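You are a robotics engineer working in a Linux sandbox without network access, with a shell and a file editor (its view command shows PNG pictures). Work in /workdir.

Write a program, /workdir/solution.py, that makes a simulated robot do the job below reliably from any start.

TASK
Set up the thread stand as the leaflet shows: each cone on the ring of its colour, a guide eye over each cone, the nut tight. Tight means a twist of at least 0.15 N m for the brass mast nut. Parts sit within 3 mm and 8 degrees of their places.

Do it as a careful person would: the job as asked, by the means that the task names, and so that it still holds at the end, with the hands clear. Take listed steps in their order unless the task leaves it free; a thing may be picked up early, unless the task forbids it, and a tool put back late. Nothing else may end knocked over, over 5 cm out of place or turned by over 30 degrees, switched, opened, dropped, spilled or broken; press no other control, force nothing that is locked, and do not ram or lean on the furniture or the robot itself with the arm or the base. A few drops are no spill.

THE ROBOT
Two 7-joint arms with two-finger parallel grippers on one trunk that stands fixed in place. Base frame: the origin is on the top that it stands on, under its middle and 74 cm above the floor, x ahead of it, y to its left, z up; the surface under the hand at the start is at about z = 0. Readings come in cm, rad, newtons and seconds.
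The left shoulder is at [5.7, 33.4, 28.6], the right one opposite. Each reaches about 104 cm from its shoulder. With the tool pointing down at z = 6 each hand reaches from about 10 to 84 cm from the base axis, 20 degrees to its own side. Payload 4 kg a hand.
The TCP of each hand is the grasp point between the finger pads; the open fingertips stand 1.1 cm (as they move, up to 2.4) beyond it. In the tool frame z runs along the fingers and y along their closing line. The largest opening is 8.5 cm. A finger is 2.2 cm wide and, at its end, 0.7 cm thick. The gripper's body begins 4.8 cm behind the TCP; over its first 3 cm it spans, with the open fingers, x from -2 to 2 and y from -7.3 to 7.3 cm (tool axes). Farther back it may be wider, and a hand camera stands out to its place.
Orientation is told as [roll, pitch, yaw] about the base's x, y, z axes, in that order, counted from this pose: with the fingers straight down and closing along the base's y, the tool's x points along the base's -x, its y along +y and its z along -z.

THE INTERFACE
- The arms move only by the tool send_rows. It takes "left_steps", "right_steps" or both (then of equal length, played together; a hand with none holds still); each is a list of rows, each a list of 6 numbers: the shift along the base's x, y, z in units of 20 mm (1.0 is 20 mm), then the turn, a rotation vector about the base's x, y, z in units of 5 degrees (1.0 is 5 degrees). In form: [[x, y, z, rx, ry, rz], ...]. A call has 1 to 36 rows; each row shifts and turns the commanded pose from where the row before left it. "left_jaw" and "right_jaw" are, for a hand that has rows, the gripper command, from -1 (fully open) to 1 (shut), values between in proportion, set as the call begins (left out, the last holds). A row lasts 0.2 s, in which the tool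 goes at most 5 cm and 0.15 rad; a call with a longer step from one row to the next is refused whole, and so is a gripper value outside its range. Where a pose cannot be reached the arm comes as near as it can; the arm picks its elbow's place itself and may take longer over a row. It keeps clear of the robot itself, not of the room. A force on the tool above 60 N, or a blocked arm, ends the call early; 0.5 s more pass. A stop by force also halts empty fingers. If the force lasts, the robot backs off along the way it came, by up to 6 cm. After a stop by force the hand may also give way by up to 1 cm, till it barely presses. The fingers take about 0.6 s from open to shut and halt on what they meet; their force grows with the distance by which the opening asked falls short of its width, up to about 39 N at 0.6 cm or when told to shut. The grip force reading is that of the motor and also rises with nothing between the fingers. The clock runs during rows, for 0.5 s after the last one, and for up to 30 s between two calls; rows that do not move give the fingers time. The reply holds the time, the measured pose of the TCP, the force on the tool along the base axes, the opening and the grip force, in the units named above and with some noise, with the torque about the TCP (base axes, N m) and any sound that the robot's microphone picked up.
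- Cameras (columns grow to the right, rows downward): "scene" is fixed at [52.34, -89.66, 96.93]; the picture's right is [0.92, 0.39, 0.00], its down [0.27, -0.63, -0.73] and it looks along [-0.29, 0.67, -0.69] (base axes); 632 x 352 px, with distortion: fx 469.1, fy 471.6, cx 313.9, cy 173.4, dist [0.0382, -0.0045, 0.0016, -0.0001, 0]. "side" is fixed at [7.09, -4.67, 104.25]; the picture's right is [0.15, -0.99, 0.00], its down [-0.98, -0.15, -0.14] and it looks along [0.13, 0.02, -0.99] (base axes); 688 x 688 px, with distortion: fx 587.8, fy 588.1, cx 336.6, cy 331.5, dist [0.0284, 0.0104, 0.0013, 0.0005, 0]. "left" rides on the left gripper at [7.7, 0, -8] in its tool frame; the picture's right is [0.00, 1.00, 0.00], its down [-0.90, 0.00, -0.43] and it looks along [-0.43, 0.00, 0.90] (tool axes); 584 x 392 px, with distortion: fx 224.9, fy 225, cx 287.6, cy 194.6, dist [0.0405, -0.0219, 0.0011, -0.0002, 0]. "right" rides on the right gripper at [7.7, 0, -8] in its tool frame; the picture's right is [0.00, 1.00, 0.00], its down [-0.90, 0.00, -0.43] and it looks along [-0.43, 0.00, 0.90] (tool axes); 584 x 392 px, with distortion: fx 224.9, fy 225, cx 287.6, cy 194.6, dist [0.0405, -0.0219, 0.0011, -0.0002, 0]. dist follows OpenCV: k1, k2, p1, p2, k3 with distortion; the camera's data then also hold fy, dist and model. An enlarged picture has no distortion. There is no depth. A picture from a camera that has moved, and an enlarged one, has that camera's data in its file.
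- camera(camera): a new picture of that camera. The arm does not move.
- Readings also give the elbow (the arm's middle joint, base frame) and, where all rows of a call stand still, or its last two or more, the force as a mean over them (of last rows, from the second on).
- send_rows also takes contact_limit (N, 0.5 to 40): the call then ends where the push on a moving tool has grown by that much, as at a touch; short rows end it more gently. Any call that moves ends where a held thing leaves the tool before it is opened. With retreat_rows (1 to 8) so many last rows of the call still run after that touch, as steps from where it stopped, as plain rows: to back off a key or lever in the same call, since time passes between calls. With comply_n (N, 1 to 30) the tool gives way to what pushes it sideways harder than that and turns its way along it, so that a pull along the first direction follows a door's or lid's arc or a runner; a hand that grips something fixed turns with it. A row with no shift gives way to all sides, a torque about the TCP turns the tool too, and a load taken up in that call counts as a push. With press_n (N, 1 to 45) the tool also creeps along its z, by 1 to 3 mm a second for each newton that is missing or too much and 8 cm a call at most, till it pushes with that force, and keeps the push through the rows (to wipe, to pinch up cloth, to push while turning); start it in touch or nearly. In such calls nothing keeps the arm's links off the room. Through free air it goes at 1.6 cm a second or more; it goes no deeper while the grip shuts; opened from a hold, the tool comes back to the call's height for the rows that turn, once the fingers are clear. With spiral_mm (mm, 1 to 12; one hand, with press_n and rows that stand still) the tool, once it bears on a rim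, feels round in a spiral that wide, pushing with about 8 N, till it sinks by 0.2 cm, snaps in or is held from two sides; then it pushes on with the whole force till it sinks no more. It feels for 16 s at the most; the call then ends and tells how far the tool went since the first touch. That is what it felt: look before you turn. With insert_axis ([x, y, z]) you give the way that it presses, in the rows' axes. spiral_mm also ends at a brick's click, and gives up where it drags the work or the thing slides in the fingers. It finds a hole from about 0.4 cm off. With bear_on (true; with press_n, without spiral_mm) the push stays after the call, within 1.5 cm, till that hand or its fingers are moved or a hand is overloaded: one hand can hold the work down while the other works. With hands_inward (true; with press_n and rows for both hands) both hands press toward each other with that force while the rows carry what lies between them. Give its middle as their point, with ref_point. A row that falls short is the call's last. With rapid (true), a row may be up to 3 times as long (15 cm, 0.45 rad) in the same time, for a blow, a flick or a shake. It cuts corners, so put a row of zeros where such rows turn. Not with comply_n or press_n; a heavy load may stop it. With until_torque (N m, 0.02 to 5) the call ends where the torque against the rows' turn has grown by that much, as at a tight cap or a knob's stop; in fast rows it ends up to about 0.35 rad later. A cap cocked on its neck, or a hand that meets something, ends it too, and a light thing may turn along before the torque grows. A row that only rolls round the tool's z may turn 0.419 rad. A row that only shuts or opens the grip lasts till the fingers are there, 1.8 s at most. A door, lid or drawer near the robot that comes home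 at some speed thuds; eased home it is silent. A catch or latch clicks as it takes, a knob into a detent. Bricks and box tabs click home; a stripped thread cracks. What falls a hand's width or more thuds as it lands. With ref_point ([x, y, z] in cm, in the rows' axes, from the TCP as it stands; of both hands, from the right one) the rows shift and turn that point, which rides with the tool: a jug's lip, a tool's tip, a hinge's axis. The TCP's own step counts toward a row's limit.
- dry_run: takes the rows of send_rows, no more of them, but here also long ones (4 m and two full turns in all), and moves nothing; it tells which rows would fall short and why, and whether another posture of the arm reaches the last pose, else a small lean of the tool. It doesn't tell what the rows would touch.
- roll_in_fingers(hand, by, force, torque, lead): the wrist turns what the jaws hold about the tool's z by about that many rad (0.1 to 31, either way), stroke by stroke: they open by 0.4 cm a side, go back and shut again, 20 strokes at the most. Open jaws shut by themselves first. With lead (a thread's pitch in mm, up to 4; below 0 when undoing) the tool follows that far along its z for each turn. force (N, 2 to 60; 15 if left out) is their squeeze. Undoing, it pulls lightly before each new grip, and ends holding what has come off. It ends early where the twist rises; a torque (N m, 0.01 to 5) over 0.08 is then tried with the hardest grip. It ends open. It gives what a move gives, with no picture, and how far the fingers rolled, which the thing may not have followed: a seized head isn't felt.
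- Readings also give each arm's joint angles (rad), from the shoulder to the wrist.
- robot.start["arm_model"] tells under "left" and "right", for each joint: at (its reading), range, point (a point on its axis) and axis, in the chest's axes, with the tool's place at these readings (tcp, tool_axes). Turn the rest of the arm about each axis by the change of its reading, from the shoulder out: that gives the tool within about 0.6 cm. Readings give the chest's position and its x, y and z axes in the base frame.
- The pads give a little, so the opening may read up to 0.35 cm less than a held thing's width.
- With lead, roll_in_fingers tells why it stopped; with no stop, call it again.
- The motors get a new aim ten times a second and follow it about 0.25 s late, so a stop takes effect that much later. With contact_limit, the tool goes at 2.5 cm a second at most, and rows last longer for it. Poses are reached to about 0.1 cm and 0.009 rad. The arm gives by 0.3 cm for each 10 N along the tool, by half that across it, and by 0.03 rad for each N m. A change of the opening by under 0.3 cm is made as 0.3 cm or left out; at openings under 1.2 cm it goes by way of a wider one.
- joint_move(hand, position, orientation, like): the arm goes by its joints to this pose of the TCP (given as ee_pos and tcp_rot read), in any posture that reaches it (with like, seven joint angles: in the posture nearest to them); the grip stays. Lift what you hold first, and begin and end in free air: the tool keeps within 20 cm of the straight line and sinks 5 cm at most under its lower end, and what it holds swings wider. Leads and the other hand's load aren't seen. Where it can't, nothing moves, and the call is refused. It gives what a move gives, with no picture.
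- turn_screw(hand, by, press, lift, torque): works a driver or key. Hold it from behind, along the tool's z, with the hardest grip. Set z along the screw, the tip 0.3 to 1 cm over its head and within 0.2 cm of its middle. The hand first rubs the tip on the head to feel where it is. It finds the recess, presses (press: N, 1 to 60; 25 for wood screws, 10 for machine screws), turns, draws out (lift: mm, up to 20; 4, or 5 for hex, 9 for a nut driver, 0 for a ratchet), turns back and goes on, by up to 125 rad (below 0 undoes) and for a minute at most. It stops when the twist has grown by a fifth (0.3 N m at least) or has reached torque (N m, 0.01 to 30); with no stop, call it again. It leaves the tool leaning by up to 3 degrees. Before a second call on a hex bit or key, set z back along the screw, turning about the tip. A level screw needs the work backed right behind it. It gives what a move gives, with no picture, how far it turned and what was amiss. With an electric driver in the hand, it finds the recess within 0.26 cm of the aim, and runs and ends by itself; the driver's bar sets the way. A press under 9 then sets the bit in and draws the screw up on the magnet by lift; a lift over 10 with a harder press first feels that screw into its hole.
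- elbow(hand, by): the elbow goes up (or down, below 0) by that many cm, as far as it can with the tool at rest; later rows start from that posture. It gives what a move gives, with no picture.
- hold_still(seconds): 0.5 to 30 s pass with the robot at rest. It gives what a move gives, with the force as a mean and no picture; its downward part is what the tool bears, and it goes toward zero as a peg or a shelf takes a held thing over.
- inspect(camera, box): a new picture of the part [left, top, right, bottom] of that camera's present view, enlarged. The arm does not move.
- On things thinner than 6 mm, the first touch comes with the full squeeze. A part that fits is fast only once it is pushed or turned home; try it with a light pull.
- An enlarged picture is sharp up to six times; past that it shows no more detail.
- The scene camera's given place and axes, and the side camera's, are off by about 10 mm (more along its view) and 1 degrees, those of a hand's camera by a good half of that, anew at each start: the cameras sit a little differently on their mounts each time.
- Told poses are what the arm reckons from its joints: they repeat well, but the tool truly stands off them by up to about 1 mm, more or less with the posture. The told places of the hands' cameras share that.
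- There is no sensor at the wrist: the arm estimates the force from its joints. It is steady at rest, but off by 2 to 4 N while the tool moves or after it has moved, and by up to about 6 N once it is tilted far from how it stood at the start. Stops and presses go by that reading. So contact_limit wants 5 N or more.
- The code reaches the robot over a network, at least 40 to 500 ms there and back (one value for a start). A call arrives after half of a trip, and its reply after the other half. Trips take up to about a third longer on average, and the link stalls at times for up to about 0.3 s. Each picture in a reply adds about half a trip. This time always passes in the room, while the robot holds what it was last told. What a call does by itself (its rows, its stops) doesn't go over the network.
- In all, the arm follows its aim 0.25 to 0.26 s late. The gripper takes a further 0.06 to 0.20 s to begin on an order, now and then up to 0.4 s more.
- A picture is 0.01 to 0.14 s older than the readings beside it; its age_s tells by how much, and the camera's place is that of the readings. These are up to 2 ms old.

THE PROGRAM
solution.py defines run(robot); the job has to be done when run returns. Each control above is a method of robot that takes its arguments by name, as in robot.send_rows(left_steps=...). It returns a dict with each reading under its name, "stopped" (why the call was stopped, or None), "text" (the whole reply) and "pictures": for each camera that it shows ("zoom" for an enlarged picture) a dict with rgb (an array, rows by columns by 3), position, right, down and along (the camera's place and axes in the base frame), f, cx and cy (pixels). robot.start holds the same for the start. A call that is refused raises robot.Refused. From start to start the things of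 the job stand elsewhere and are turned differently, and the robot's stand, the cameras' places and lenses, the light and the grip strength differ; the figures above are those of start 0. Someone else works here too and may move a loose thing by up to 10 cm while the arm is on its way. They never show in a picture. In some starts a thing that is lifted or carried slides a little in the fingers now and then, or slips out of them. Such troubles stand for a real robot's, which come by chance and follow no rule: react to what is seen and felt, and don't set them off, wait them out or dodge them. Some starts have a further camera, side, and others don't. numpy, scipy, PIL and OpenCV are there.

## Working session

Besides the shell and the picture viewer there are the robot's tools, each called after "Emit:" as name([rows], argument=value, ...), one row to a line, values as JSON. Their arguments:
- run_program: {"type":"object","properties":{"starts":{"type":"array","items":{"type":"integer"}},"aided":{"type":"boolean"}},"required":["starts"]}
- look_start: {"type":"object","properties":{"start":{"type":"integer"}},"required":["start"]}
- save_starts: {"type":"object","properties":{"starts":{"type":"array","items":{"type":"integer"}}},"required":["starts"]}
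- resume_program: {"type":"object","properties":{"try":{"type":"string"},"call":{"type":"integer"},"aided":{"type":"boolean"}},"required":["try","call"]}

Start 0 reads:
t: 0.0
left_ee_pos: [40.03, 22.67, 31.5]
left_tcp_rot: [0.0, 0.0, 0.0]
left_contact_force: [0.0, 0.0, 0.0]
left_wrist_torque: [0.0, 0.0, 0.0]
left_opening: 8.51
left_grasp_force: 0.1
left_joint angles: [-0.691, 0.386, -1.356, 1.676, 0.382, 1.391, 2.423]
left_elbow: [17.1, 43.5, 67.77]
right_ee_pos: [44.83, -10.23, 30.67]
right_tcp_rot: [0.0, -0.002, -0.005]
right_contact_force: [0.0, 0.0, 0.0]
right_wrist_torque: [0.0, 0.0, 0.0]
right_opening: 8.51
right_grasp_force: 0.1
right_joint angles: [0.155, 0.401, -0.562, 1.421, 0.215, 1.381, 2.414]
right_elbow: [22.11, -31.11, 67.38]
chest position: [-0.0, 0.01, 28.58]
chest axes: [[1.0, 0.0, 0.0], [0.0, 1.0, 0.0], [0.0, 0.0, 1.0]]
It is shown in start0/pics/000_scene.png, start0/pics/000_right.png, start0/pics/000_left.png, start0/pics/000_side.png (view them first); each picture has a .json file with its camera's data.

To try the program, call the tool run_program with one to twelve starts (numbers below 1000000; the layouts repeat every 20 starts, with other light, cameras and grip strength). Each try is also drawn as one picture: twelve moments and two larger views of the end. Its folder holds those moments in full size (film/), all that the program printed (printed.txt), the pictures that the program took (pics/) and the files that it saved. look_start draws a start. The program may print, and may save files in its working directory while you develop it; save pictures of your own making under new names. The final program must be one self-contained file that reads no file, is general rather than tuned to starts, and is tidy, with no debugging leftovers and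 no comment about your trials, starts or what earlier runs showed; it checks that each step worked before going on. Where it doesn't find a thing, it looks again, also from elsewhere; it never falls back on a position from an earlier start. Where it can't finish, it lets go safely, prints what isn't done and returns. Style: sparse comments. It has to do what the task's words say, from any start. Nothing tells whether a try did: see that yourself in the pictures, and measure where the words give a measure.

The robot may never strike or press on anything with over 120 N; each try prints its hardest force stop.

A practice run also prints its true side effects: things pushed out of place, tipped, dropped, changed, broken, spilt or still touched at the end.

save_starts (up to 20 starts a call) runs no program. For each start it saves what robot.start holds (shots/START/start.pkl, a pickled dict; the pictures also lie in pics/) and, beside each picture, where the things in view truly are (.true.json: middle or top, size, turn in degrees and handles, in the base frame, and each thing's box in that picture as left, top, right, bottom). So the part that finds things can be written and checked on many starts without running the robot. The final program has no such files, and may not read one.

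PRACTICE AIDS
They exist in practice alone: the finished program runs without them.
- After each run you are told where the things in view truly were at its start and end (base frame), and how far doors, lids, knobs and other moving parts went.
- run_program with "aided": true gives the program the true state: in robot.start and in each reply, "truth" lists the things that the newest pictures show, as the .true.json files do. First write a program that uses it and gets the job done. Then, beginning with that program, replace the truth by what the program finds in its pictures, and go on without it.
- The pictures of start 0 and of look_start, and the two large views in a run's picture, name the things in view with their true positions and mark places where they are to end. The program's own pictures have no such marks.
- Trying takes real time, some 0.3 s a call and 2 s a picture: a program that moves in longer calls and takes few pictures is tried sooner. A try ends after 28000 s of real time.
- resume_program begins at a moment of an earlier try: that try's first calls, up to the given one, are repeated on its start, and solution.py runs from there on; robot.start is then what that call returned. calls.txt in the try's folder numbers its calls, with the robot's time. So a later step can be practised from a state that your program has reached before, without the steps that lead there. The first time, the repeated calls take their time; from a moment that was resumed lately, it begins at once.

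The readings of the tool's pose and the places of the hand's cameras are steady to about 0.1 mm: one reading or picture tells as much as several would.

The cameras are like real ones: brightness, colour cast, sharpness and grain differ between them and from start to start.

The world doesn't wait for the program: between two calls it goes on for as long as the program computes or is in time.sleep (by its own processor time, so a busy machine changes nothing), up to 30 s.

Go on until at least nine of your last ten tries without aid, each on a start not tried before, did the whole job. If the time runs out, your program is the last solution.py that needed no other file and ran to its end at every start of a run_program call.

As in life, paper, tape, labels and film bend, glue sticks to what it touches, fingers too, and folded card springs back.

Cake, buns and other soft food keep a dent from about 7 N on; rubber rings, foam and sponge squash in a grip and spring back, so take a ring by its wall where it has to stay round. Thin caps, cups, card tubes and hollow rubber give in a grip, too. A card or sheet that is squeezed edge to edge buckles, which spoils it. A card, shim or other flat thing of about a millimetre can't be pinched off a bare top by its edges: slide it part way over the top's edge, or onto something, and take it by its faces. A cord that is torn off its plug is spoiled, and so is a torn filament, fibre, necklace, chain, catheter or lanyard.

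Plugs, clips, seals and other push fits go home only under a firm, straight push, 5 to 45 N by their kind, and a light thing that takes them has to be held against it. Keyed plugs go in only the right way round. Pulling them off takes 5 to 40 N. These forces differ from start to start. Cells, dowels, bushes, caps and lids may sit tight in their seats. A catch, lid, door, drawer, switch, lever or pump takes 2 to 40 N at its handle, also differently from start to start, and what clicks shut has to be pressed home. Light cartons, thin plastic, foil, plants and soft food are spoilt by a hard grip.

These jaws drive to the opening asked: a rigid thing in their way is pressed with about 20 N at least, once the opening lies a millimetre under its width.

```bash
cd /workdir; ls -laR . | head -50; cat start0/pics/*.json; nproc; free -g; python3 -V
```

```text
.:
total 16
drwxr-xr-x  4 agent agent 4096 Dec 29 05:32 .
drwxr-xr-x 22 root  root  4096 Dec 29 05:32 ..
drwxr-xr-x  2 agent agent 4096 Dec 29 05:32 pics
drwxr-xr-x  3 agent agent 4096 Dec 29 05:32 start0

./pics:
total 8
drwxr-xr-x 2 agent agent 4096 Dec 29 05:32 .
drwxr-xr-x 4 agent agent 4096 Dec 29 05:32 ..

./start0:
total 12
drwxr-xr-x 3 agent agent 4096 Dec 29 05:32 .
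drwxr-xr-x 4 agent agent 4096 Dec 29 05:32 ..
drwxr-xr-x 2 agent agent 4096 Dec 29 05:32 pics

./start0/pics:
total 1628
drwxr-xr-x 2 agent agent   4096 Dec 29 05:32 .
drwxr-xr-x 3 agent agent   4096 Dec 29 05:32 ..
-rw-r--r-- 1 agent agent    272 Jan  1  1970 000_left.json
-rw-r--r-- 1 agent agent 349442 Jan  1  1970 000_left.png
-rw-r--r-- 1 agent agent    273 Jan  1  1970 000_right.json
-rw-r--r-- 1 agent agent 283223 Jan  1  1970 000_right.png
-rw-r--r-- 1 agent agent    272 Jan  1  1970 000_scene.json
-rw-r--r-- 1 agent agent 331749 Jan  1  1970 000_scene.png
-rw-r--r-- 1 agent agent    271 Jan  1  1970 000_side.json
-rw-r--r-- 1 agent agent 670885 Jan  1  1970 000_side.png
{"position": [32.29, 22.67, 39.51], "right": [-0.001, 1.0, -0.0006], "down": [0.9026, 0.0012, 0.4305], "along": [0.4305, -0.0001, -0.9026], "f": 224.9, "cx": 287.6, "cy": 194.6, "fy": 225.0, "dist": [0.0405, -0.0219, 0.0011, -0.0002, 0], "model": "radial", "age_s": 0.046}{"position": [37.04, -10.18, 38.62], "right": [0.0047, 1.0, -0.001], "down": [0.9022, -0.0039, 0.4313], "along": [0.4313, -0.0029, -0.9022], "f": 224.9, "cx": 287.6, "cy": 194.6, "fy": 225.0, "dist": [0.0405, -0.0219, 0.0011, -0.0002, 0], "model": "radial", "age_s": 0.027}{"position": [52.34, -89.66, 96.93], "right": [0.9194, 0.3934, 0.0], "down": [0.2695, -0.63, -0.7283], "along": [-0.2865, 0.6696, -0.6852], "f": 469.1, "cx": 313.9, "cy": 173.4, "fy": 471.6, "dist": [0.0382, -0.0045, 0.0016, -0.0001, 0], "model": "radial", "age_s": 0.065}{"position": [7.09, -4.67, 104.25], "right": [0.1483, -0.9889, 0.0], "down": [-0.9798, -0.147, -0.1357], "along": [0.1342, 0.0201, -0.9908], "f": 587.8, "cx": 336.6, "cy": 331.5, "fy": 588.1, "dist": [0.0284, 0.0104, 0.0013, 0.0005, 0], "model": "radial", "age_s": 0.052}2
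               total        used        free      shared  buff/cache   available
Mem:               3           0           3           0           0           3
Swap:              0           0           0
Python 3.13.15
```

View /workdir/start0/pics/000_scene.png

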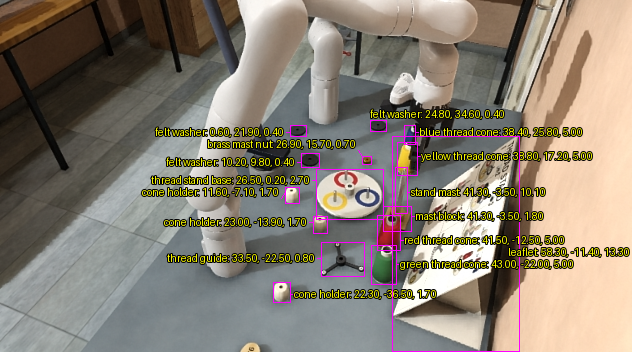

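View /workdir/start0/pics/000_side.png

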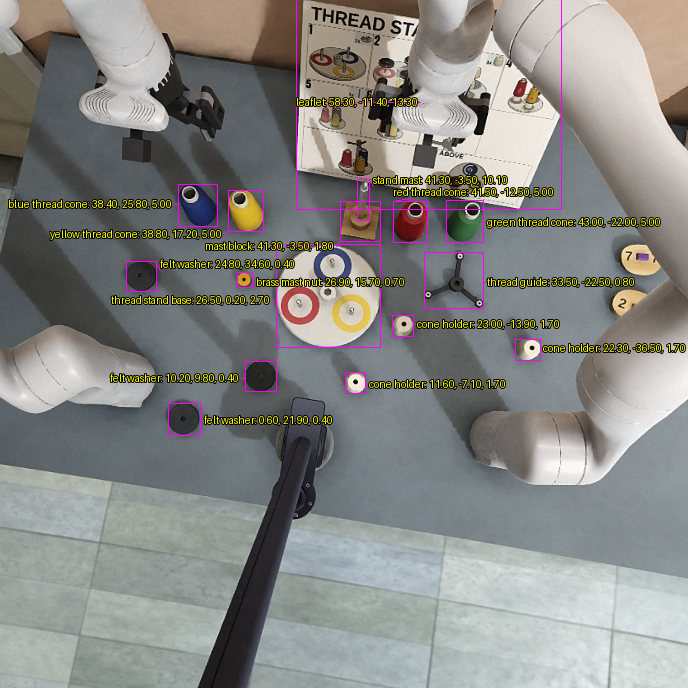

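View /workdir/start0/pics/000_left.png

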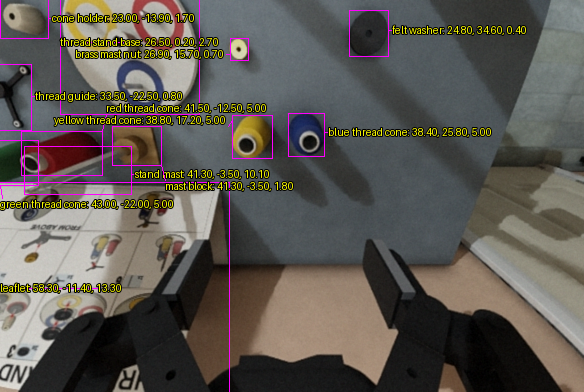

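View /workdir/start0/pics/000_right.png

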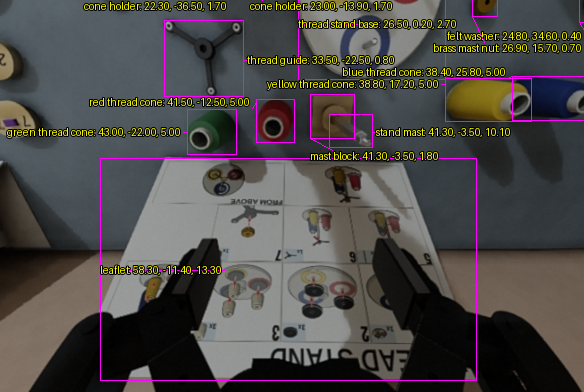

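Emit:
save_starts(starts=[0,1,2,3,4,5,6,7,8,9,10,11,12,13,14,15,16,17,18,19])

```text
shots/0: start.pkl, pics/000_scene.true.json, pics/000_right.true.json, pics/000_left.true.json, pics/000_side.true.json
shots/1: start.pkl, pics/000_scene.true.json, pics/000_right.true.json, pics/000_left.true.json, pics/000_side.true.json
shots/2: start.pkl, pics/000_scene.true.json, pics/000_right.true.json, pics/000_left.true.json, pics/000_side.true.json
shots/3: start.pkl, pics/000_scene.true.json, pics/000_right.true.json, pics/000_left.true.json, pics/000_side.true.json
shots/4: start.pkl, pics/000_scene.true.json, pics/000_right.true.json, pics/000_left.true.json, pics/000_side.true.json
shots/5: start.pkl, pics/000_scene.true.json, pics/000_right.true.json, pics/000_left.true.json, pics/000_side.true.json
shots/6: start.pkl, pics/000_scene.true.json, pics/000_right.true.json, pics/000_left.true.json, pics/000_side.true.json
shots/7: start.pkl, pics/000_scene.true.json, pics/000_right.true.json, pics/000_left.true.json, pics/000_side.true.json
shots/8: start.pkl, pics/000_scene.true.json, pics/000_right.true.json, pics/000_left.true.json, pics/000_side.true.json
shots/9: start.pkl, pics/000_scene.true.json, pics/000_right.true.json, pics/000_left.true.json, pics/000_side.true.json
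shots/10: start.pkl, pics/000_scene.true.json, pics/000_right.true.json, pics/000_left.true.json, pics/000_side.true.json
shots/11: start.pkl, pics/000_scene.true.json, pics/000_right.true.json, pics/000_left.true.json, pics/000_side.true.json
shots/12: start.pkl, pics/000_scene.true.json, pics/000_right.true.json, pics/000_left.true.json, pics/000_side.true.json
shots/13: start.pkl, pics/000_scene.true.json, pics/000_right.true.json, pics/000_left.true.json, pics/000_side.true.json
shots/14: start.pkl, pics/000_scene.true.json, pics/000_right.true.json, pics/000_left.true.json, pics/000_side.true.json
shots/15: start.pkl, pics/000_scene.true.json, pics/000_right.true.json, pics/000_left.true.json, pics/000_side.true.json
shots/16: start.pkl, pics/000_scene.true.json, pics/000_right.true.json, pics/000_left.true.json, pics/000_side.true.json
shots/17: start.pkl, pics/000_scene.true.json, pics/000_right.true.json, pics/000_left.true.json, pics/000_side.true.json
shots/18: start.pkl, pics/000_scene.true.json, pics/000_right.true.json, pics/000_left.true.json, pics/000_side.true.json
shots/19: start.pkl, pics/000_scene.true.json, pics/000_right.true.json, pics/000_left.true.json, pics/000_side.true.json
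```

```bash
cd /workdir; ls shots/0 shots/0/pics; cat shots/0/pics/000_side.true.json; python3 -c "
import pickle
d=pickle.load(open('shots/0/start.pkl','rb'))
for k,v in d.items():
    if k=='pictures':
        for c,p in v.items(): print(c,{a:(b if a!='rgb' else b.shape) for a,b in p.items()})
    else: print(k,v)
"; pip list 2>/dev/null
```

```text
shots/0:
pics
start.pkl

shots/0/pics:
000_left.json
000_left.png
000_left.true.json
000_right.json
000_right.png
000_right.true.json
000_scene.json
000_scene.png
000_scene.true.json
000_side.json
000_side.png
000_side.true.json
{"time_s": 0.0, "things": [{"name": "thread stand base", "centre": [26.5, 0.2, 2.7], "size": [18.8, 18.8, 5.4], "yaw": -90.0, "tilt": 0, "foot_top_z": [0.0, 5.4], "box": [276, 244, 380, 347]}, {"name": "felt washer", "centre": [10.2, 9.8, 0.4], "size": [5.4, 5.4, 0.8], "yaw": 77.0, "tilt": 0, "foot_top_z": [0.0, 0.8], "box": [245, 361, 276, 391]}, {"name": "cone holder", "centre": [23.0, -13.9, 1.7], "size": [3.7, 3.7, 3.4], "yaw": 24.0, "tilt": 0, "foot_top_z": [0.0, 3.4], "box": [392, 315, 413, 336]}, {"name": "felt washer", "centre": [24.8, 34.6, 0.4], "size": [5.4, 5.4, 0.8], "yaw": 28.0, "tilt": 0, "foot_top_z": [0.0, 0.8], "box": [126, 261, 156, 291]}, {"name": "cone holder", "centre": [11.6, -7.1, 1.7], "size": [3.7, 3.7, 3.4], "yaw": -178.0, "tilt": 0, "foot_top_z": [0.0, 3.4], "box": [345, 372, 365, 393]}, {"name": "felt washer", "centre": [0.6, 21.9, 0.4], "size": [5.4, 5.4, 0.8], "yaw": 103.0, "tilt": 0, "foot_top_z": [0.0, 0.8], "box": [168, 403, 200, 435]}, {"name": "cone holder", "centre": [22.3, -36.5, 1.7], "size": [3.7, 3.7, 3.4], "yaw": 140.0, "tilt": 0, "foot_top_z": [0.0, 3.4], "box": [515, 339, 540, 360]}, {"name": "blue thread cone", "centre": [38.4, 25.8, 5.0], "size": [5.7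, 5.7, 10.0], "yaw": -104.0, "tilt": 0, "foot_top_z": [0.0, 10.0], "box": [178, 184, 217, 226]}, {"name": "red thread cone", "centre": [41.5, -12.5, 5.0], "size": [5.7, 5.7, 10.0], "yaw": 90.0, "tilt": 0, "foot_top_z": [0.0, 10.0], "box": [393, 201, 427, 242]}, {"name": "yellow thread cone", "centre": [38.8, 17.2, 5.0], "size": [5.7, 5.7, 10.0], "yaw": 83.0, "tilt": 0, "foot_top_z": [0.0, 10.0], "box": [228, 190, 263, 231]}, {"name": "stand mast", "centre": [41.3, -3.5, 10.1], "size": [1.2, 1.4, 18.6], "yaw": -91.0, "tilt": 0, "foot_top_z": [0.8, 19.5], "box": [357, 179, 369, 220]}, {"name": "thread guide", "centre": [33.5, -22.5, 0.8], "size": [10.7, 9.6, 1.6], "yaw": -91.0, "tilt": 0, "foot_top_z": [0.0, 1.6], "box": [424, 252, 483, 308]}, {"name": "brass mast nut", "centre": [26.9, 15.7, 0.7], "size": [2.6, 2.6, 1.4], "yaw": 12.0, "tilt": 0, "foot_top_z": [0.0, 1.5], "box": [237, 272, 252, 287]}, {"name": "leaflet", "centre": [58.3, -11.4, 13.3], "size": [42.0, 19.3, 26.5], "yaw": -91.0, "tilt": 0, "foot_top_z": [0.0, 26.5], "box": [296, -2, 561, 209]}, {"name": "green thread cone", "centre": [43.0, -22.0, 5.0], "size": [5.7, 5.7, 10.0], "yaw": 90.0, "tilt": 0, "foot_top_z": [0.0, 10.0], "box": [446, 200, 483, 242]}, {"name": "mast block", "centre": [41.3, -3.5, 1.8], "size": [6.5, 6.5, 3.6], "yaw": -91.0, "tilt": 0, "foot_top_z": [0.0, 3.6], "box": [340, 201, 380, 241]}]}stopped None
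text t: 0.0
left_ee_pos: [40.03, 22.67, 31.5]
left_tcp_rot: [0.0, 0.0, 0.0]
left_contact_force: [0.0, 0.0, 0.0]
left_wrist_torque: [0.0, 0.0, 0.0]
left_opening: 8.51
left_grasp_force: 0.1
left_joint angles: [-0.691, 0.386, -1.356, 1.676, 0.382, 1.391, 2.423]
left_elbow: [17.1, 43.5, 67.77]
right_ee_pos: [44.83, -10.23, 30.67]
right_tcp_rot: [0.0, -0.002, -0.005]
right_contact_force: [0.0, 0.0, 0.0]
right_wrist_torque: [0.0, 0.0, 0.0]
right_opening: 8.51
right_grasp_force: 0.1
right_joint angles: [0.155, 0.401, -0.562, 1.421, 0.215, 1.381, 2.414]
right_elbow: [22.11, -31.11, 67.38]
chest position: [-0.0, 0.01, 28.58]
chest axes: [[1.0, 0.0, 0.0], [0.0, 1.0, 0.0], [0.0, 0.0, 1.0]]
t 0.0
left_ee_pos [40.03, 22.67, 31.5]
left_tcp_rot [0.0, 0.0, 0.0]
left_contact_force [0.0, 0.0, 0.0]
left_wrist_torque [0.0, 0.0, 0.0]
left_opening 8.51
left_grasp_force 0.1
left_joint angles [-0.691, 0.386, -1.356, 1.676, 0.382, 1.391, 2.423]
left_elbow [17.1, 43.5, 67.77]
right_ee_pos [44.83, -10.23, 30.67]
right_tcp_rot [0.0, -0.002, -0.005]
right_contact_force [0.0, 0.0, 0.0]
right_wrist_torque [0.0, 0.0, 0.0]
right_opening 8.51
right_grasp_force 0.1
right_joint angles [0.155, 0.401, -0.562, 1.421, 0.215, 1.381, 2.414]
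right_elbow [22.11, -31.11, 67.38]
chest position [-0.0, 0.01, 28.58]
chest axes [[1.0, 0.0, 0.0], [0.0, 1.0, 0.0], [0.0, 0.0, 1.0]]
scene {'position': array([ 52.34, -89.66,  96.93]), 'right': array([0.9194, 0.3934, 0.    ]), 'down': array([ 0.2695, -0.63  , -0.7283]), 'along': array([-0.2865,  0.6696, -0.6852]), 'f': 469.1, 'cx': 313.9, 'cy': 173.4, 'fy': 471.6, 'dist': array([ 0.0382, -0.0045,  0.0016, -0.0001,  0.    ]), 'model': 'radial', 'age_s': 0.065, 'rgb': (352, 632, 3)}
right {'position': array([ 37.04, -10.18,  38.62]), 'right': array([ 0.0047,  1.    , -0.001 ]), 'down': array([ 0.9022, -0.0039,  0.4313]), 'along': array([ 0.4313, -0.0029, -0.9022]), 'f': 224.9, 'cx': 287.6, 'cy': 194.6, 'fy': 225.0, 'dist': array([ 0.0405, -0.0219,  0.0011, -0.0002,  0.    ]), 'model': 'radial', 'age_s': 0.027, 'rgb': (392, 584, 3)}
left {'position': array([32.29, 22.67, 39.51]), 'right': array([-1.e-03,  1.e+00, -6.e-04]), 'down': array([0.9026, 0.0012, 0.4305]), 'along': array([ 4.305e-01, -1.000e-04, -9.026e-01]), 'f': 224.9, 'cx': 287.6, 'cy': 194.6, 'fy': 225.0, 'dist': array([ 0.0405, -0.0219,  0.0011, -0.0002,  0.    ]), 'model': 'radial', 'age_s': 0.046, 'rgb': (392, 584, 3)}
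side {'position': array([  7.09,  -4.67, 104.25]), 'right': array([ 0.1483, -0.9889,  0.    ]), 'down': array([-0.9798, -0.147 , -0.1357]), 'along': array([ 0.1342,  0.0201, -0.9908]), 'f': 587.8, 'cx': 336.6, 'cy': 331.5, 'fy': 588.1, 'dist': array([0.0284, 0.0104, 0.0013, 0.0005, 0.    ]), 'model': 'radial', 'age_s': 0.052, 'rgb': (688, 688, 3)}
arm_model {'left': {'at': [-0.69185, 0.38624, -1.35542, 1.67621, 0.3831, 1.3912, 2.42252], 'range': [[-3.05433, 3.05433], [-2.19911, 2.19911], [-3.05433, 3.05433], [0.03491, 2.53073], [-3.05433, 3.05433], [-2.04204, 2.04204], [-3.05433, 3.05433]], 'point': [[6.0, 33.0, -12.83], [5.66, 33.41, 0.0], [11.35, 38.96, 19.49], [17.1, 43.54, 39.22], [32.18, 29.57, 35.75], [40.02, 22.69, 33.87], [40.02, 22.66, 17.12]], 'axis': [[0.0, 0.0, -1.0], [-0.6379, 0.7701, 0.0], [0.29, 0.2403, 0.9264], [0.5605, 0.7419, -0.3679], [0.7408, -0.6478, -0.1775], [0.6582, 0.7528, -0.0001], [0.0007, -0.0008, -1.0]], 'slides': [False, False, False, False, False, False, False], 'tcp': [40.03, 22.65, 2.92], 'tool_axes': [[-1.0, -0.0006, -0.0007], [-0.0006, 1.0, -0.0008], [0.0007, -0.0008, -1.0]]}, 'right': {'at': [0.15603, 0.40195, -0.56235, 1.42035, 0.21537, 1.38003, 2.41344], 'range': [[-3.05433, 3.05433], [-2.19911, 2.19911], [-3.05433, 3.05433], [0.03491, 2.53073], [-3.05433, 3.05433], [-2.04204, 2.04204], [-3.05433, 3.05433]], 'point': [[6.0, -33.0, -12.83], [6.08, -33.53, 0.0], [14.31, -32.88, 19.36], [22.05, -31.12, 38.86], [37.01, -17.1, 35.05], [44.8, -10.2, 33.04], [44.8, -10.2, 16.3]], 'axis': [[0.0, 0.0, 1.0], [-0.1554, 0.9879, 0.0], [-0.3865, -0.0608, -0.9203], [-0.6162, 0.7595, 0.2086], [-0.7364, -0.6495, 0.1893], [-0.6616, 0.7498, -0.0013], [-0.0011, 0.0008, 1.0]], 'slides': [False, False, False, False, False, False, False], 'tcp': [44.82, -10.22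, 2.09], 'tool_axes': [[-1.0, 0.0051, -0.0011], [0.0051, 1.0, -0.0008], [0.0011, -0.0008, -1.0]]}}
```

```bash
cd /workdir; cat > /tmp/sum.py <<'E'
import json,glob,pickle
for s in range(20):
    d=pickle.load(open(f'shots/{s}/start.pkl','rb'))
    T={}
    for f in glob.glob(f'shots/{s}/pics/*.true.json'):
        for t in json.load(open(f))['things']:
            T[(t['name'],tuple(t['centre']))]=t
    print('== start',s,list(d['pictures']),d['left_ee_pos'],d['left_tcp_rot'],d['right_ee_pos'],d['right_tcp_rot'],d['chest position'])
    print({c:(p['rgb'].shape,p['f'],p['position'].tolist()) for c,p in d['pictures'].items()})
    for k in sorted(T):
        t=T[k];print('   ',t['name'],t['centre'],t['size'],t['yaw'],t['tilt'],t['foot_top_z'])
E
python3 /tmp/sum.py | head -150; python3 -c "
import numpy,scipy,cv2,PIL;print(numpy.__version__,scipy.__version__,cv2.__version__,PIL.__version__)
import matplotlib"
```

```text
== start 0 ['scene', 'right', 'left', 'side'] [40.03, 22.67, 31.5] [0.0, 0.0, 0.0] [44.83, -10.23, 30.67] [0.0, -0.002, -0.005] [-0.0, 0.01, 28.58]
{'scene': ((352, 632, 3), 469.1, [52.34, -89.66, 96.93]), 'right': ((392, 584, 3), 224.9, [37.04, -10.18, 38.62]), 'left': ((392, 584, 3), 224.9, [32.29, 22.67, 39.51]), 'side': ((688, 688, 3), 587.8, [7.09, -4.67, 104.25])}
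    blue thread cone [38.4, 25.8, 5.0] [5.7, 5.7, 10.0] -104.0 0 [0.0, 10.0]
    brass mast nut [26.9, 15.7, 0.7] [2.6, 2.6, 1.4] 12.0 0 [0.0, 1.5]
    cone holder [11.6, -7.1, 1.7] [3.7, 3.7, 3.4] -178.0 0 [0.0, 3.4]
    cone holder [22.3, -36.5, 1.7] [3.7, 3.7, 3.4] 140.0 0 [0.0, 3.4]
    cone holder [23.0, -13.9, 1.7] [3.7, 3.7, 3.4] 24.0 0 [0.0, 3.4]
    felt washer [0.6, 21.9, 0.4] [5.4, 5.4, 0.8] 103.0 0 [0.0, 0.8]
    felt washer [10.2, 9.8, 0.4] [5.4, 5.4, 0.8] 77.0 0 [0.0, 0.8]
    felt washer [24.8, 34.6, 0.4] [5.4, 5.4, 0.8] 28.0 0 [0.0, 0.8]
    green thread cone [43.0, -22.0, 5.0] [5.7, 5.7, 10.0] 90.0 0 [0.0, 10.0]
    leaflet [58.3, -11.4, 13.3] [42.0, 19.3, 26.5] -91.0 0 [0.0, 26.5]
    mast block [41.3, -3.5, 1.8] [6.5, 6.5, 3.6] -91.0 0 [0.0, 3.6]
    red thread cone [41.5, -12.5, 5.0] [5.7, 5.7, 10.0] 90.0 0 [0.0, 10.0]
    stand mast [41.3, -3.5, 10.1] [1.2, 1.4, 18.6] -91.0 0 [0.8, 19.5]
    thread guide [33.5, -22.5, 0.8] [10.7, 9.6, 1.6] -91.0 0 [0.0, 1.6]
    thread stand base [26.5, 0.2, 2.7] [18.8, 18.8, 5.4] -90.0 0 [0.0, 5.4]
    yellow thread cone [38.8, 17.2, 5.0] [5.7, 5.7, 10.0] 83.0 0 [0.0, 10.0]
== start 1 ['scene', 'right', 'left', 'side'] [43.16, 15.66, 26.82] [0.0, 0.0, 0.0] [44.92, -30.56, 32.69] [-0.002, -0.004, 0.004] [-0.0, 0.01, 28.58]
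{'scene': ((352, 632, 3), 427.7, [-15.59, -38.15, 86.65]), 'right': ((392, 584, 3), 224.9, [37.3, -30.55, 40.65]), 'left': ((392, 584, 3), 224.9, [35.51, 15.66, 34.86]), 'side': ((688, 688, 3), 688.1, [1.01, 19.88, 100.8])}
    blue thread cone [39.8, 20.4, 5.0] [5.7, 5.7, 10.0] -73.0 0 [0.0, 10.0]
    brass mast nut [15.2, 6.5, 0.7] [2.6, 2.6, 1.4] 64.0 0 [0.0, 1.5]
    cone holder [18.9, -33.7, 1.7] [3.7, 3.7, 3.4] -75.0 0 [0.0, 3.4]
    cone holder [26.9, -28.7, 1.7] [3.7, 3.7, 3.4] -154.0 0 [0.0, 3.4]
    cone holder [29.8, 9.7, 1.7] [3.7, 3.7, 3.4] 60.0 0 [0.0, 3.4]
    felt washer [20.8, 14.0, 0.4] [5.4, 5.4, 0.8] 162.0 0 [0.0, 0.8]
    felt washer [30.4, 33.2, 0.4] [5.4, 5.4, 0.8] 25.0 0 [0.0, 0.8]
    felt washer [50.8, 23.0, 0.4] [5.4, 5.4, 0.8] -42.0 0 [0.0, 0.8]
    green thread cone [48.0, -27.0, 5.0] [5.7, 5.7, 10.0] 90.0 0 [0.0, 10.0]
    leaflet [63.8, -7.1, 13.3] [42.0, 19.3, 26.5] -91.0 0 [0.0, 26.5]
    mast block [39.3, -5.4, 1.8] [6.5, 6.5, 3.6] -93.0 0 [0.0, 3.6]
    red thread cone [47.2, -16.1, 5.0] [5.7, 5.7, 10.0] -124.0 0 [0.0, 10.0]
    stand mast [39.3, -5.4, 10.1] [1.2, 1.4, 18.6] -93.0 0 [0.8, 19.5]
    thread guide [38.2, -29.9, 0.8] [10.7, 9.6, 1.6] -65.0 0 [0.0, 1.6]
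    thread stand base [24.6, -7.2, 2.7] [18.8, 18.8, 5.4] 178.0 0 [0.0, 5.4]
    yellow thread cone [46.2, 4.3, 5.0] [5.7, 5.7, 10.0] 50.0 0 [0.0, 10.0]
== start 2 ['scene', 'right', 'left', 'side'] [53.98, 51.09, 25.9] [0.0, 0.0, 0.0] [37.49, -2.96, 29.17] [0.0, 0.0, 0.0] [0.02, 0.01, 28.57]
{'scene': ((352, 632, 3), 375.9, [-13.06, -32.67, 90.02]), 'right': ((392, 584, 3), 224.9, [29.71, -2.96, 37.14]), 'left': ((392, 584, 3), 224.9, [46.24, 51.12, 33.96]), 'side': ((688, 688, 3), 937.8, [-2.93, 4.13, 142.31])}
    blue thread cone [42.4, 24.8, 5.0] [5.7, 5.7, 10.0] 100.0 0 [0.0, 10.0]
    brass mast nut [13.9, 14.7, 0.7] [2.6, 2.6, 1.4] 135.0 0 [0.0, 1.5]
    cone holder [13.7, -15.2, 1.7] [3.7, 3.7, 3.4] 23.0 0 [0.0, 3.4]
    cone holder [24.6, -11.9, 1.7] [3.7, 3.7, 3.4] -143.0 0 [0.0, 3.4]
    cone holder [35.1, -9.8, 1.7] [3.7, 3.7, 3.4] -175.0 0 [0.0, 3.4]
    felt washer [21.3, 23.5, 0.4] [5.4, 5.4, 0.8] 7.0 0 [0.0, 0.8]
    felt washer [29.2, 38.3, 0.4] [5.4, 5.4, 0.8] -8.0 0 [0.0, 0.8]
    felt washer [45.7, 35.7, 0.4] [5.4, 5.4, 0.8] 75.0 0 [0.0, 0.8]
    green thread cone [48.0, -17.0, 5.0] [5.7, 5.7, 10.0] 90.0 0 [0.0, 10.0]
    leaflet [63.9, 18.3, 13.3] [42.0, 19.3, 26.5] -89.0 0 [0.0, 26.5]
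    mast block [46.8, 7.0, 1.8] [6.5, 6.5, 3.6] -67.0 0 [0.0, 3.6]
    red thread cone [46.8, -3.8, 5.0] [5.7, 5.7, 10.0] -113.0 0 [0.0, 10.0]
    stand mast [46.8, 7.0, 10.1] [1.2, 1.4, 18.6] -67.0 0 [0.8, 19.5]
    thread guide [34.1, -23.2, 0.8] [10.7, 9.6, 1.6] 146.0 0 [0.0, 1.6]
    thread stand base [30.1, 5.0, 2.7] [18.8, 18.8, 5.4] -88.0 0 [0.0, 5.4]
    yellow thread cone [46.8, 16.0, 5.0] [5.7, 5.7, 10.0] 92.0 0 [0.0, 10.0]
== start 3 ['scene', 'right', 'left', 'side'] [46.47, 50.79, 28.95] [0.0, 0.0, 0.0] [37.62, 1.18, 29.15] [0.002, 0.0, 0.0] [-0.01, -0.0, 28.58]
{'scene': ((352, 632, 3), 387.4, [-23.97, -34.24, 88.89]), 'right': ((392, 584, 3), 224.9, [29.94, 1.25, 37.11]), 'left': ((392, 584, 3), 224.9, [38.74, 50.83, 36.99]), 'side': ((688, 688, 3), 843.1, [32.55, 25.79, 109.58])}
    blue thread cone [40.4, 30.2, 5.0] [5.7, 5.7, 10.0] -41.0 0 [0.0, 10.0]
    brass mast nut [5.8, 12.8, 0.7] [2.6, 2.6, 1.4] -68.0 0 [0.0, 1.5]
    cone holder [13.4, -17.7, 1.7] [3.7, 3.7, 3.4] -90.0 0 [0.0, 3.4]
    cone holder [13.4, -10.1, 1.7] [3.7, 3.7, 3.4] -97.0 0 [0.0, 3.4]
    cone holder [33.7, -8.4, 1.7] [3.7, 3.7, 3.4] 156.0 0 [0.0, 3.4]
    felt washer [17.5, 28.3, 0.4] [5.4, 5.4, 0.8] 29.0 0 [0.0, 0.8]
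    felt washer [28.1, 25.5, 0.4] [5.4, 5.4, 0.8] -20.0 0 [0.0, 0.8]
    felt washer [28.9, 39.4, 0.4] [5.4, 5.4, 0.8] 19.0 0 [0.0, 0.8]
    green thread cone [43.0, -17.0, 5.0] [5.7, 5.7, 10.0] 90.0 0 [0.0, 10.0]
    leaflet [58.2, 6.8, 13.3] [42.0, 19.3, 26.5] -91.0 0 [0.0, 26.5]
    mast block [42.2, 5.6, 1.8] [6.5, 6.5, 3.6] -87.0 0 [0.0, 3.6]
    red thread cone [25.0, -10.4, 5.0] [5.7, 5.7, 10.0] -82.0 0 [0.0, 10.0]
    stand mast [42.2, 5.6, 10.1] [1.2, 1.4, 18.6] -87.0 0 [0.8, 19.5]
    thread guide [31.5, -22.7, 0.8] [10.7, 9.6, 1.6] -55.0 0 [0.0, 1.6]
    thread stand base [24.2, 6.2, 2.7] [18.8, 18.8, 5.4] -89.0 0 [0.0, 5.4]
    yellow thread cone [40.0, 17.7, 5.0] [5.7, 5.7, 10.0] 13.0 0 [0.0, 10.0]
== start 4 ['scene', 'right', 'left', 'side'] [41.73, 19.3, 29.32] [0.0, 0.0, -0.001] [42.44, -17.71, 29.19] [0.0, 0.0, 0.0] [0.02, 0.01, 28.59]
{'scene': ((352, 632, 3), 469.1, [-21.55, 40.92, 116.19]), 'right': ((392, 584, 3), 224.9, [34.8, -17.76, 37.17]), 'left': ((392, 584, 3), 224.9, [34.07, 19.3, 37.33]), 'side': ((688, 688, 3), 937.8, [55.32, -30.15, 134.33])}
    blue thread cone [48.6, 16.1, 5.0] [5.7, 5.7, 10.0] -61.0 0 [0.0, 10.0]
    brass mast nut [44.9, -1.8, 0.7] [2.6, 2.6, 1.4] 104.0 0 [0.0, 1.5]
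    cone holder [19.5, -32.4, 1.7] [3.7, 3.7, 3.4] -106.0 0 [0.0, 3.4]
    cone holder [25.9, -30.6, 1.7] [3.7, 3.7, 3.4] -75.0 0 [0.0, 3.4]
    cone holder [30.1, -39.6, 1.7] [3.7, 3.7, 3.4] -9.0 0 [0.0, 3.4]
    felt washer [13.4, 11.4, 0.4] [5.4, 5.4, 0.8] -92.0 0 [0.0, 0.8]
    felt washer [27.8, 21.2, 0.4] [5.4, 5.4, 0.8] 136.0 0 [0.0, 0.8]
    felt washer [36.4, 8.5, 0.4] [5.4, 5.4, 0.8] 49.0 0 [0.0, 0.8]
    green thread cone [48.0, -32.0, 5.0] [5.7, 5.7, 10.0] 90.0 0 [0.0, 10.0]
    leaflet [63.6, -11.0, 13.3] [42.0, 19.3, 26.5] -90.0 0 [0.0, 26.5]
    mast block [47.2, -9.1, 1.8] [6.5, 6.5, 3.6] -106.0 0 [0.0, 3.6]
    red thread cone [45.9, -22.9, 5.0] [5.7, 5.7, 10.0] 124.0 0 [0.0, 10.0]
    stand mast [47.2, -9.1, 10.1] [1.2, 1.4, 18.6] -106.0 0 [0.8, 19.5]
    thread guide [18.4, -47.9, 0.8] [10.7, 9.6, 1.6] -87.0 0 [0.0, 1.6]
    thread stand base [25.6, -9.2, 2.7] [18.8, 18.8, 5.4] -94.0 0 [0.0, 5.4]
    yellow thread cone [36.9, 20.7, 5.0] [5.7, 5.7, 10.0] -3.0 0 [0.0, 10.0]
== start 5 ['scene', 'right', 'left', 'side'] [38.94, 54.23, 30.32] [0.0, 0.0, 0.0] [37.36, 4.19, 25.31] [0.0, 0.0, 0.0] [0.0, 0.01, 28.57]
{'scene': ((352, 632, 3), 348.5, [-32.76, -19.07, 82.07]), 'right': ((392, 584, 3), 224.9, [29.66, 4.27, 33.26]), 'left': ((392, 584, 3), 224.9, [31.24, 54.25, 38.36]), 'side': ((688, 688, 3), 664.1, [30.54, 9.51, 107.65])}
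    blue thread cone [49.5, 16.4, 5.0] [5.7, 5.7, 10.0] -15.0 0 [0.0, 10.0]
    brass mast nut [2.0, 12.1, 0.7] [2.6, 2.6, 1.4] 46.0 0 [0.0, 1.5]
    cone holder [-8.0, 10.5, 1.7] [3.7, 3.7, 3.4] -168.0 0 [0.0, 3.4]
    cone holder [8.6, -3.7, 1.7] [3.7, 3.7, 3.4] -92.0 0 [0.0, 3.4]
    cone holder [11.0, 3.4, 1.7] [3.7, 3.7, 3.4] 134.0 0 [0.0, 3.4]
    felt washer [12.9, 20.5, 0.4] [5.4, 5.4, 0.8] -39.0 0 [0.0, 0.8]
    felt washer [29.5, 42.3, 0.4] [5.4, 5.4, 0.8] 52.0 0 [0.0, 0.8]
    felt washer [36.0, 29.1, 0.4] [5.4, 5.4, 0.8] -107.0 0 [0.0, 0.8]
    green thread cone [21.9, -17.7, 5.0] [5.7, 5.7, 10.0] 45.0 0 [0.0, 10.0]
    leaflet [48.3, -13.0, 13.3] [42.0, 19.3, 26.5] -135.0 0 [0.0, 26.5]
    mast block [35.7, -3.2, 1.8] [6.5, 6.5, 3.6] -145.0 0 [0.0, 3.6]
    red thread cone [45.4, 6.4, 5.0] [5.7, 5.7, 10.0] 121.0 0 [0.0, 10.0]
    stand mast [35.7, -3.2, 10.1] [1.2, 1.4, 18.6] -145.0 0 [0.8, 19.5]
    thread guide [2.1, -16.2, 0.8] [10.7, 9.6, 1.6] -110.0 0 [0.0, 1.6]
    thread stand base [27.8, 10.2, 2.7] [18.8, 18.8, 5.4] -134.0 0 [0.0, 5.4]
    yellow thread cone [51.6, 27.9, 5.0] [5.7, 5.7, 10.0] 118.0 0 [0.0, 10.0]
== start 6 ['scene', 'right', 'left', 'side'] [16.71, 66.22, 34.88] [0.0, 0.0, 0.0] [37.27, 5.21, 31.1] [0.002, -0.002, -0.002] [-0.01, 0.0, 28.59]
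{'scene': ((352, 632, 3), 469.1, [-42.01, 129.84, 86.48]), 'right': ((392, 584, 3), 224.9, [29.61, 5.27, 39.09]), 'left': ((392, 584, 3), 224.9, [9.07, 66.23, 42.88]), 'side': ((688, 688, 3), 603.6, [43.47, 29.51, 103.11])}
    blue thread cone [33.6, 64.5, 5.0] [5.7, 5.7, 10.0] 139.0 0 [0.0, 10.0]
    brass mast nut [10.9, 10.2, 0.7] [2.6, 2.6, 1.4] -73.0 0 [0.0, 1.5]
    cone holder [17.4, 28.6, 1.7] [3.7, 3.7, 3.4] -97.0 0 [0.0, 3.4]
    cone holder [18.8, 20.7, 1.7] [3.7, 3.7, 3.4] 65.0 0 [0.0, 3.4]
    cone holder [46.2, 30.9, 1.7] [3.7, 3.7, 3.4] 2.0 0 [0.0, 3.4]
    felt washer [10.0, 64.7, 0.4] [5.4, 5.4, 0.8] 177.0 0 [0.0, 0.8]
    felt washer [17.9, 82.1, 0.4] [5.4, 5.4, 0.8] -71.0 0 [0.0, 0.8]
    felt washer [50.4, 70.9, 0.4] [5.4, 5.4, 0.8] -100.0 0 [0.0, 0.8]
    green thread cone [48.0, 23.0, 5.0] [5.7, 5.7, 10.0] 90.0 0 [0.0, 10.0]
    hip section [37.7, -9.6, 1.2] [8.6, 5.7, 2.3] -102.0 0 [0.0, 2.3]
    red thread cone [38.1, 8.2, 5.0] [5.7, 5.7, 10.0] 179.0 0 [0.0, 10.0]
    rib section [46.5, -9.5, 1.2] [7.2, 5.6, 2.3] -86.0 0 [0.0, 2.3]
    stand mast [43.8, 39.0, 10.1] [1.2, 1.4, 18.6] -79.0 0 [0.8, 19.5]
    thread guide [30.4, 21.9, 0.8] [10.7, 9.6, 1.6] -54.0 0 [0.0, 1.6]
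    thread stand base [26.3, 42.7, 2.7] [18.8, 18.8, 5.4] -97.0 0 [0.0, 5.4]
    yellow thread cone [32.5, 78.5, 5.0] [5.7, 5.7, 10.0] -25.0 0 [0.0, 10.0]
== start 7 ['scene', 'right', 'left', 'side'] [44.63, 11.3, 31.78] [0.002, 0.0, 0.0] [34.77, -30.04, 34.7] [-0.002, 0.0, 0.002] [-0.01, -0.0, 28.59]
{'scene': ((352, 632, 3), 397.4, [-11.8, 24.77, 88.38]), 'right': ((392, 584, 3), 224.9, [27.1, -29.94, 42.65]), 'left': ((392, 584, 3), 224.9, [36.93, 11.31, 39.8]), 'side': ((688, 688, 3), 937.8, [-3.11, -20.33, 137.68])}
    blue thread cone [36.8, 18.8, 5.0] [5.7, 5.7, 10.0] 101.0 0 [0.0, 10.0]
    brass mast nut [32.4, 3.3, 0.7] [2.6, 2.6, 1.4] 36.0 0 [0.0, 1.5]
    cone holder [7.8, -17.7, 1.7] [3.7, 3.7, 3.4] -112.0 0 [0.0, 3.4]
    cone holder [8.9, -42.8, 1.7] [3.7, 3.7, 3.4] 31.0 0 [0.0, 3.4]
    cone holder [20.3, -35.4, 1.7] [3.7, 3.7, 3.4] 133.0 0 [0.0, 3.4]
    felt washer [25.8, 13.7, 0.4] [5.4, 5.4, 0.8] -11.0 0 [0.0, 0.8]
    felt washer [37.0, 10.6, 0.4] [5.4, 5.4, 0.8] -106.0 0 [0.0, 0.8]
    felt washer [45.2, 11.7, 0.4] [5.4, 5.4, 0.8] 10.0 0 [0.0, 0.8]
    green thread cone [48.0, -32.0, 5.0] [5.7, 5.7, 10.0] 90.0 0 [0.0, 10.0]
    leaflet [63.3, -11.0, 13.3] [42.0, 19.3, 26.5] -91.0 0 [0.0, 26.5]
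    mast block [45.9, -12.2, 1.8] [6.5, 6.5, 3.6] -65.0 0 [0.0, 3.6]
    red thread cone [45.6, -45.6, 5.0] [5.7, 5.7, 10.0] 154.0 0 [0.0, 10.0]
    stand mast [45.9, -12.2, 10.1] [1.2, 1.4, 18.6] -65.0 0 [0.8, 19.5]
    thread guide [33.6, -35.4, 0.8] [10.7, 9.6, 1.6] -22.0 0 [0.0, 1.6]
    thread stand base [27.4, -10.3, 2.7] [18.8, 18.8, 5.4] -89.0 0 [0.0, 5.4]
    yellow thread cone [47.6, -1.3, 5.0] [5.7, 5.7, 10.0] -45.0 0 [0.0, 10.0]
== start 8 ['scene', 'right', 'left', 'side'] [42.47, 17.61, 25.14] [0.0, 0.002, 0.004] [50.39, -20.4, 27.71] [0.0, 0.0, 0.0] [-0.0, -0.0, 28.58]
{'scene': ((352, 632, 3), 405.5, [-17.61, 37.7, 84.79]), 'right': ((392, 584, 3), 224.9, [42.77, -20.41, 35.68]), 'left': ((392, 584, 3), 224.9, [34.81, 17.58, 33.2]), 'side': ((688, 688, 3), 789.0, [2.43, -21.82, 100.49])}
    blue thread cone [47.0, 8.1, 5.0] [5.7, 5.7, 10.0] 125.0 0 [0.0, 10.0]
    brass mast nut [25.6, 9.1, 0.7] [2.6, 2.6, 1.4] -44.0 0 [0.0, 1.5]
    cone holder [16.5, -9.7, 1.7] [3.7, 3.7, 3.4] 24.0 0 [0.0, 3.4]
    cone holder [24.0, -23.2, 1.7] [3.7, 3.7, 3.4] 74.0 0 [0.0, 3.4]
2.3.5 1.16.1 4.12.0 12.3.0Traceback (most recent call last):
  File "/tmp/sum.py", line 9, in <module>
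    print({c:(p['rgb'].shape,p['f'],p['position'].tolist()) for c,p in d['pictures'].items()})
    ~~~~~^^^^^^^^^^^^^^^^^^^^^^^^^^^^^^^^^^^^^^^^^^^^^^^^^^^^^^^^^^^^^^^^^^^^^^^^^^^^^^^^^^^^^
BrokenPipeError: [Errno 32] Broken pipe
Traceback (most recent call last):
  File "<string>", line 3, in <module>
    import matplotlib
ModuleNotFoundError: No module named 'matplotlib'
```

```bash
cd /workdir; python3 - <<'E'
import pickle,numpy as np,cv2
for cam in ['scene','side']:
  for part in range(2):
    ims=[]
    for s in range(part*10,part*10+10):
        d=pickle.load(open(f'shots/{s}/start.pkl','rb'))
        p=d['pictures'].get(cam)
        im=np.zeros((352,632,3),np.uint8) if p is None else p['rgb']
        sz=(632,352) if cam=='scene' else (480,480)
        im=cv2.resize(im,sz,interpolation=cv2.INTER_AREA)
        cv2.putText(im,str(s),(5,25),0,1,(255,0,0),2)
        ims.append(im)
    n=3 if cam=='scene' else 4
    while len(ims)%n: ims.append(ims[0]*0)
    M=np.vstack([np.hstack(ims[i:i+n]) for i in range(0,len(ims),n)])
    cv2.imwrite(f'/tmp/m_{cam}{part}.png',M[:,:,::-1])
E
```

```text
(no output)
```

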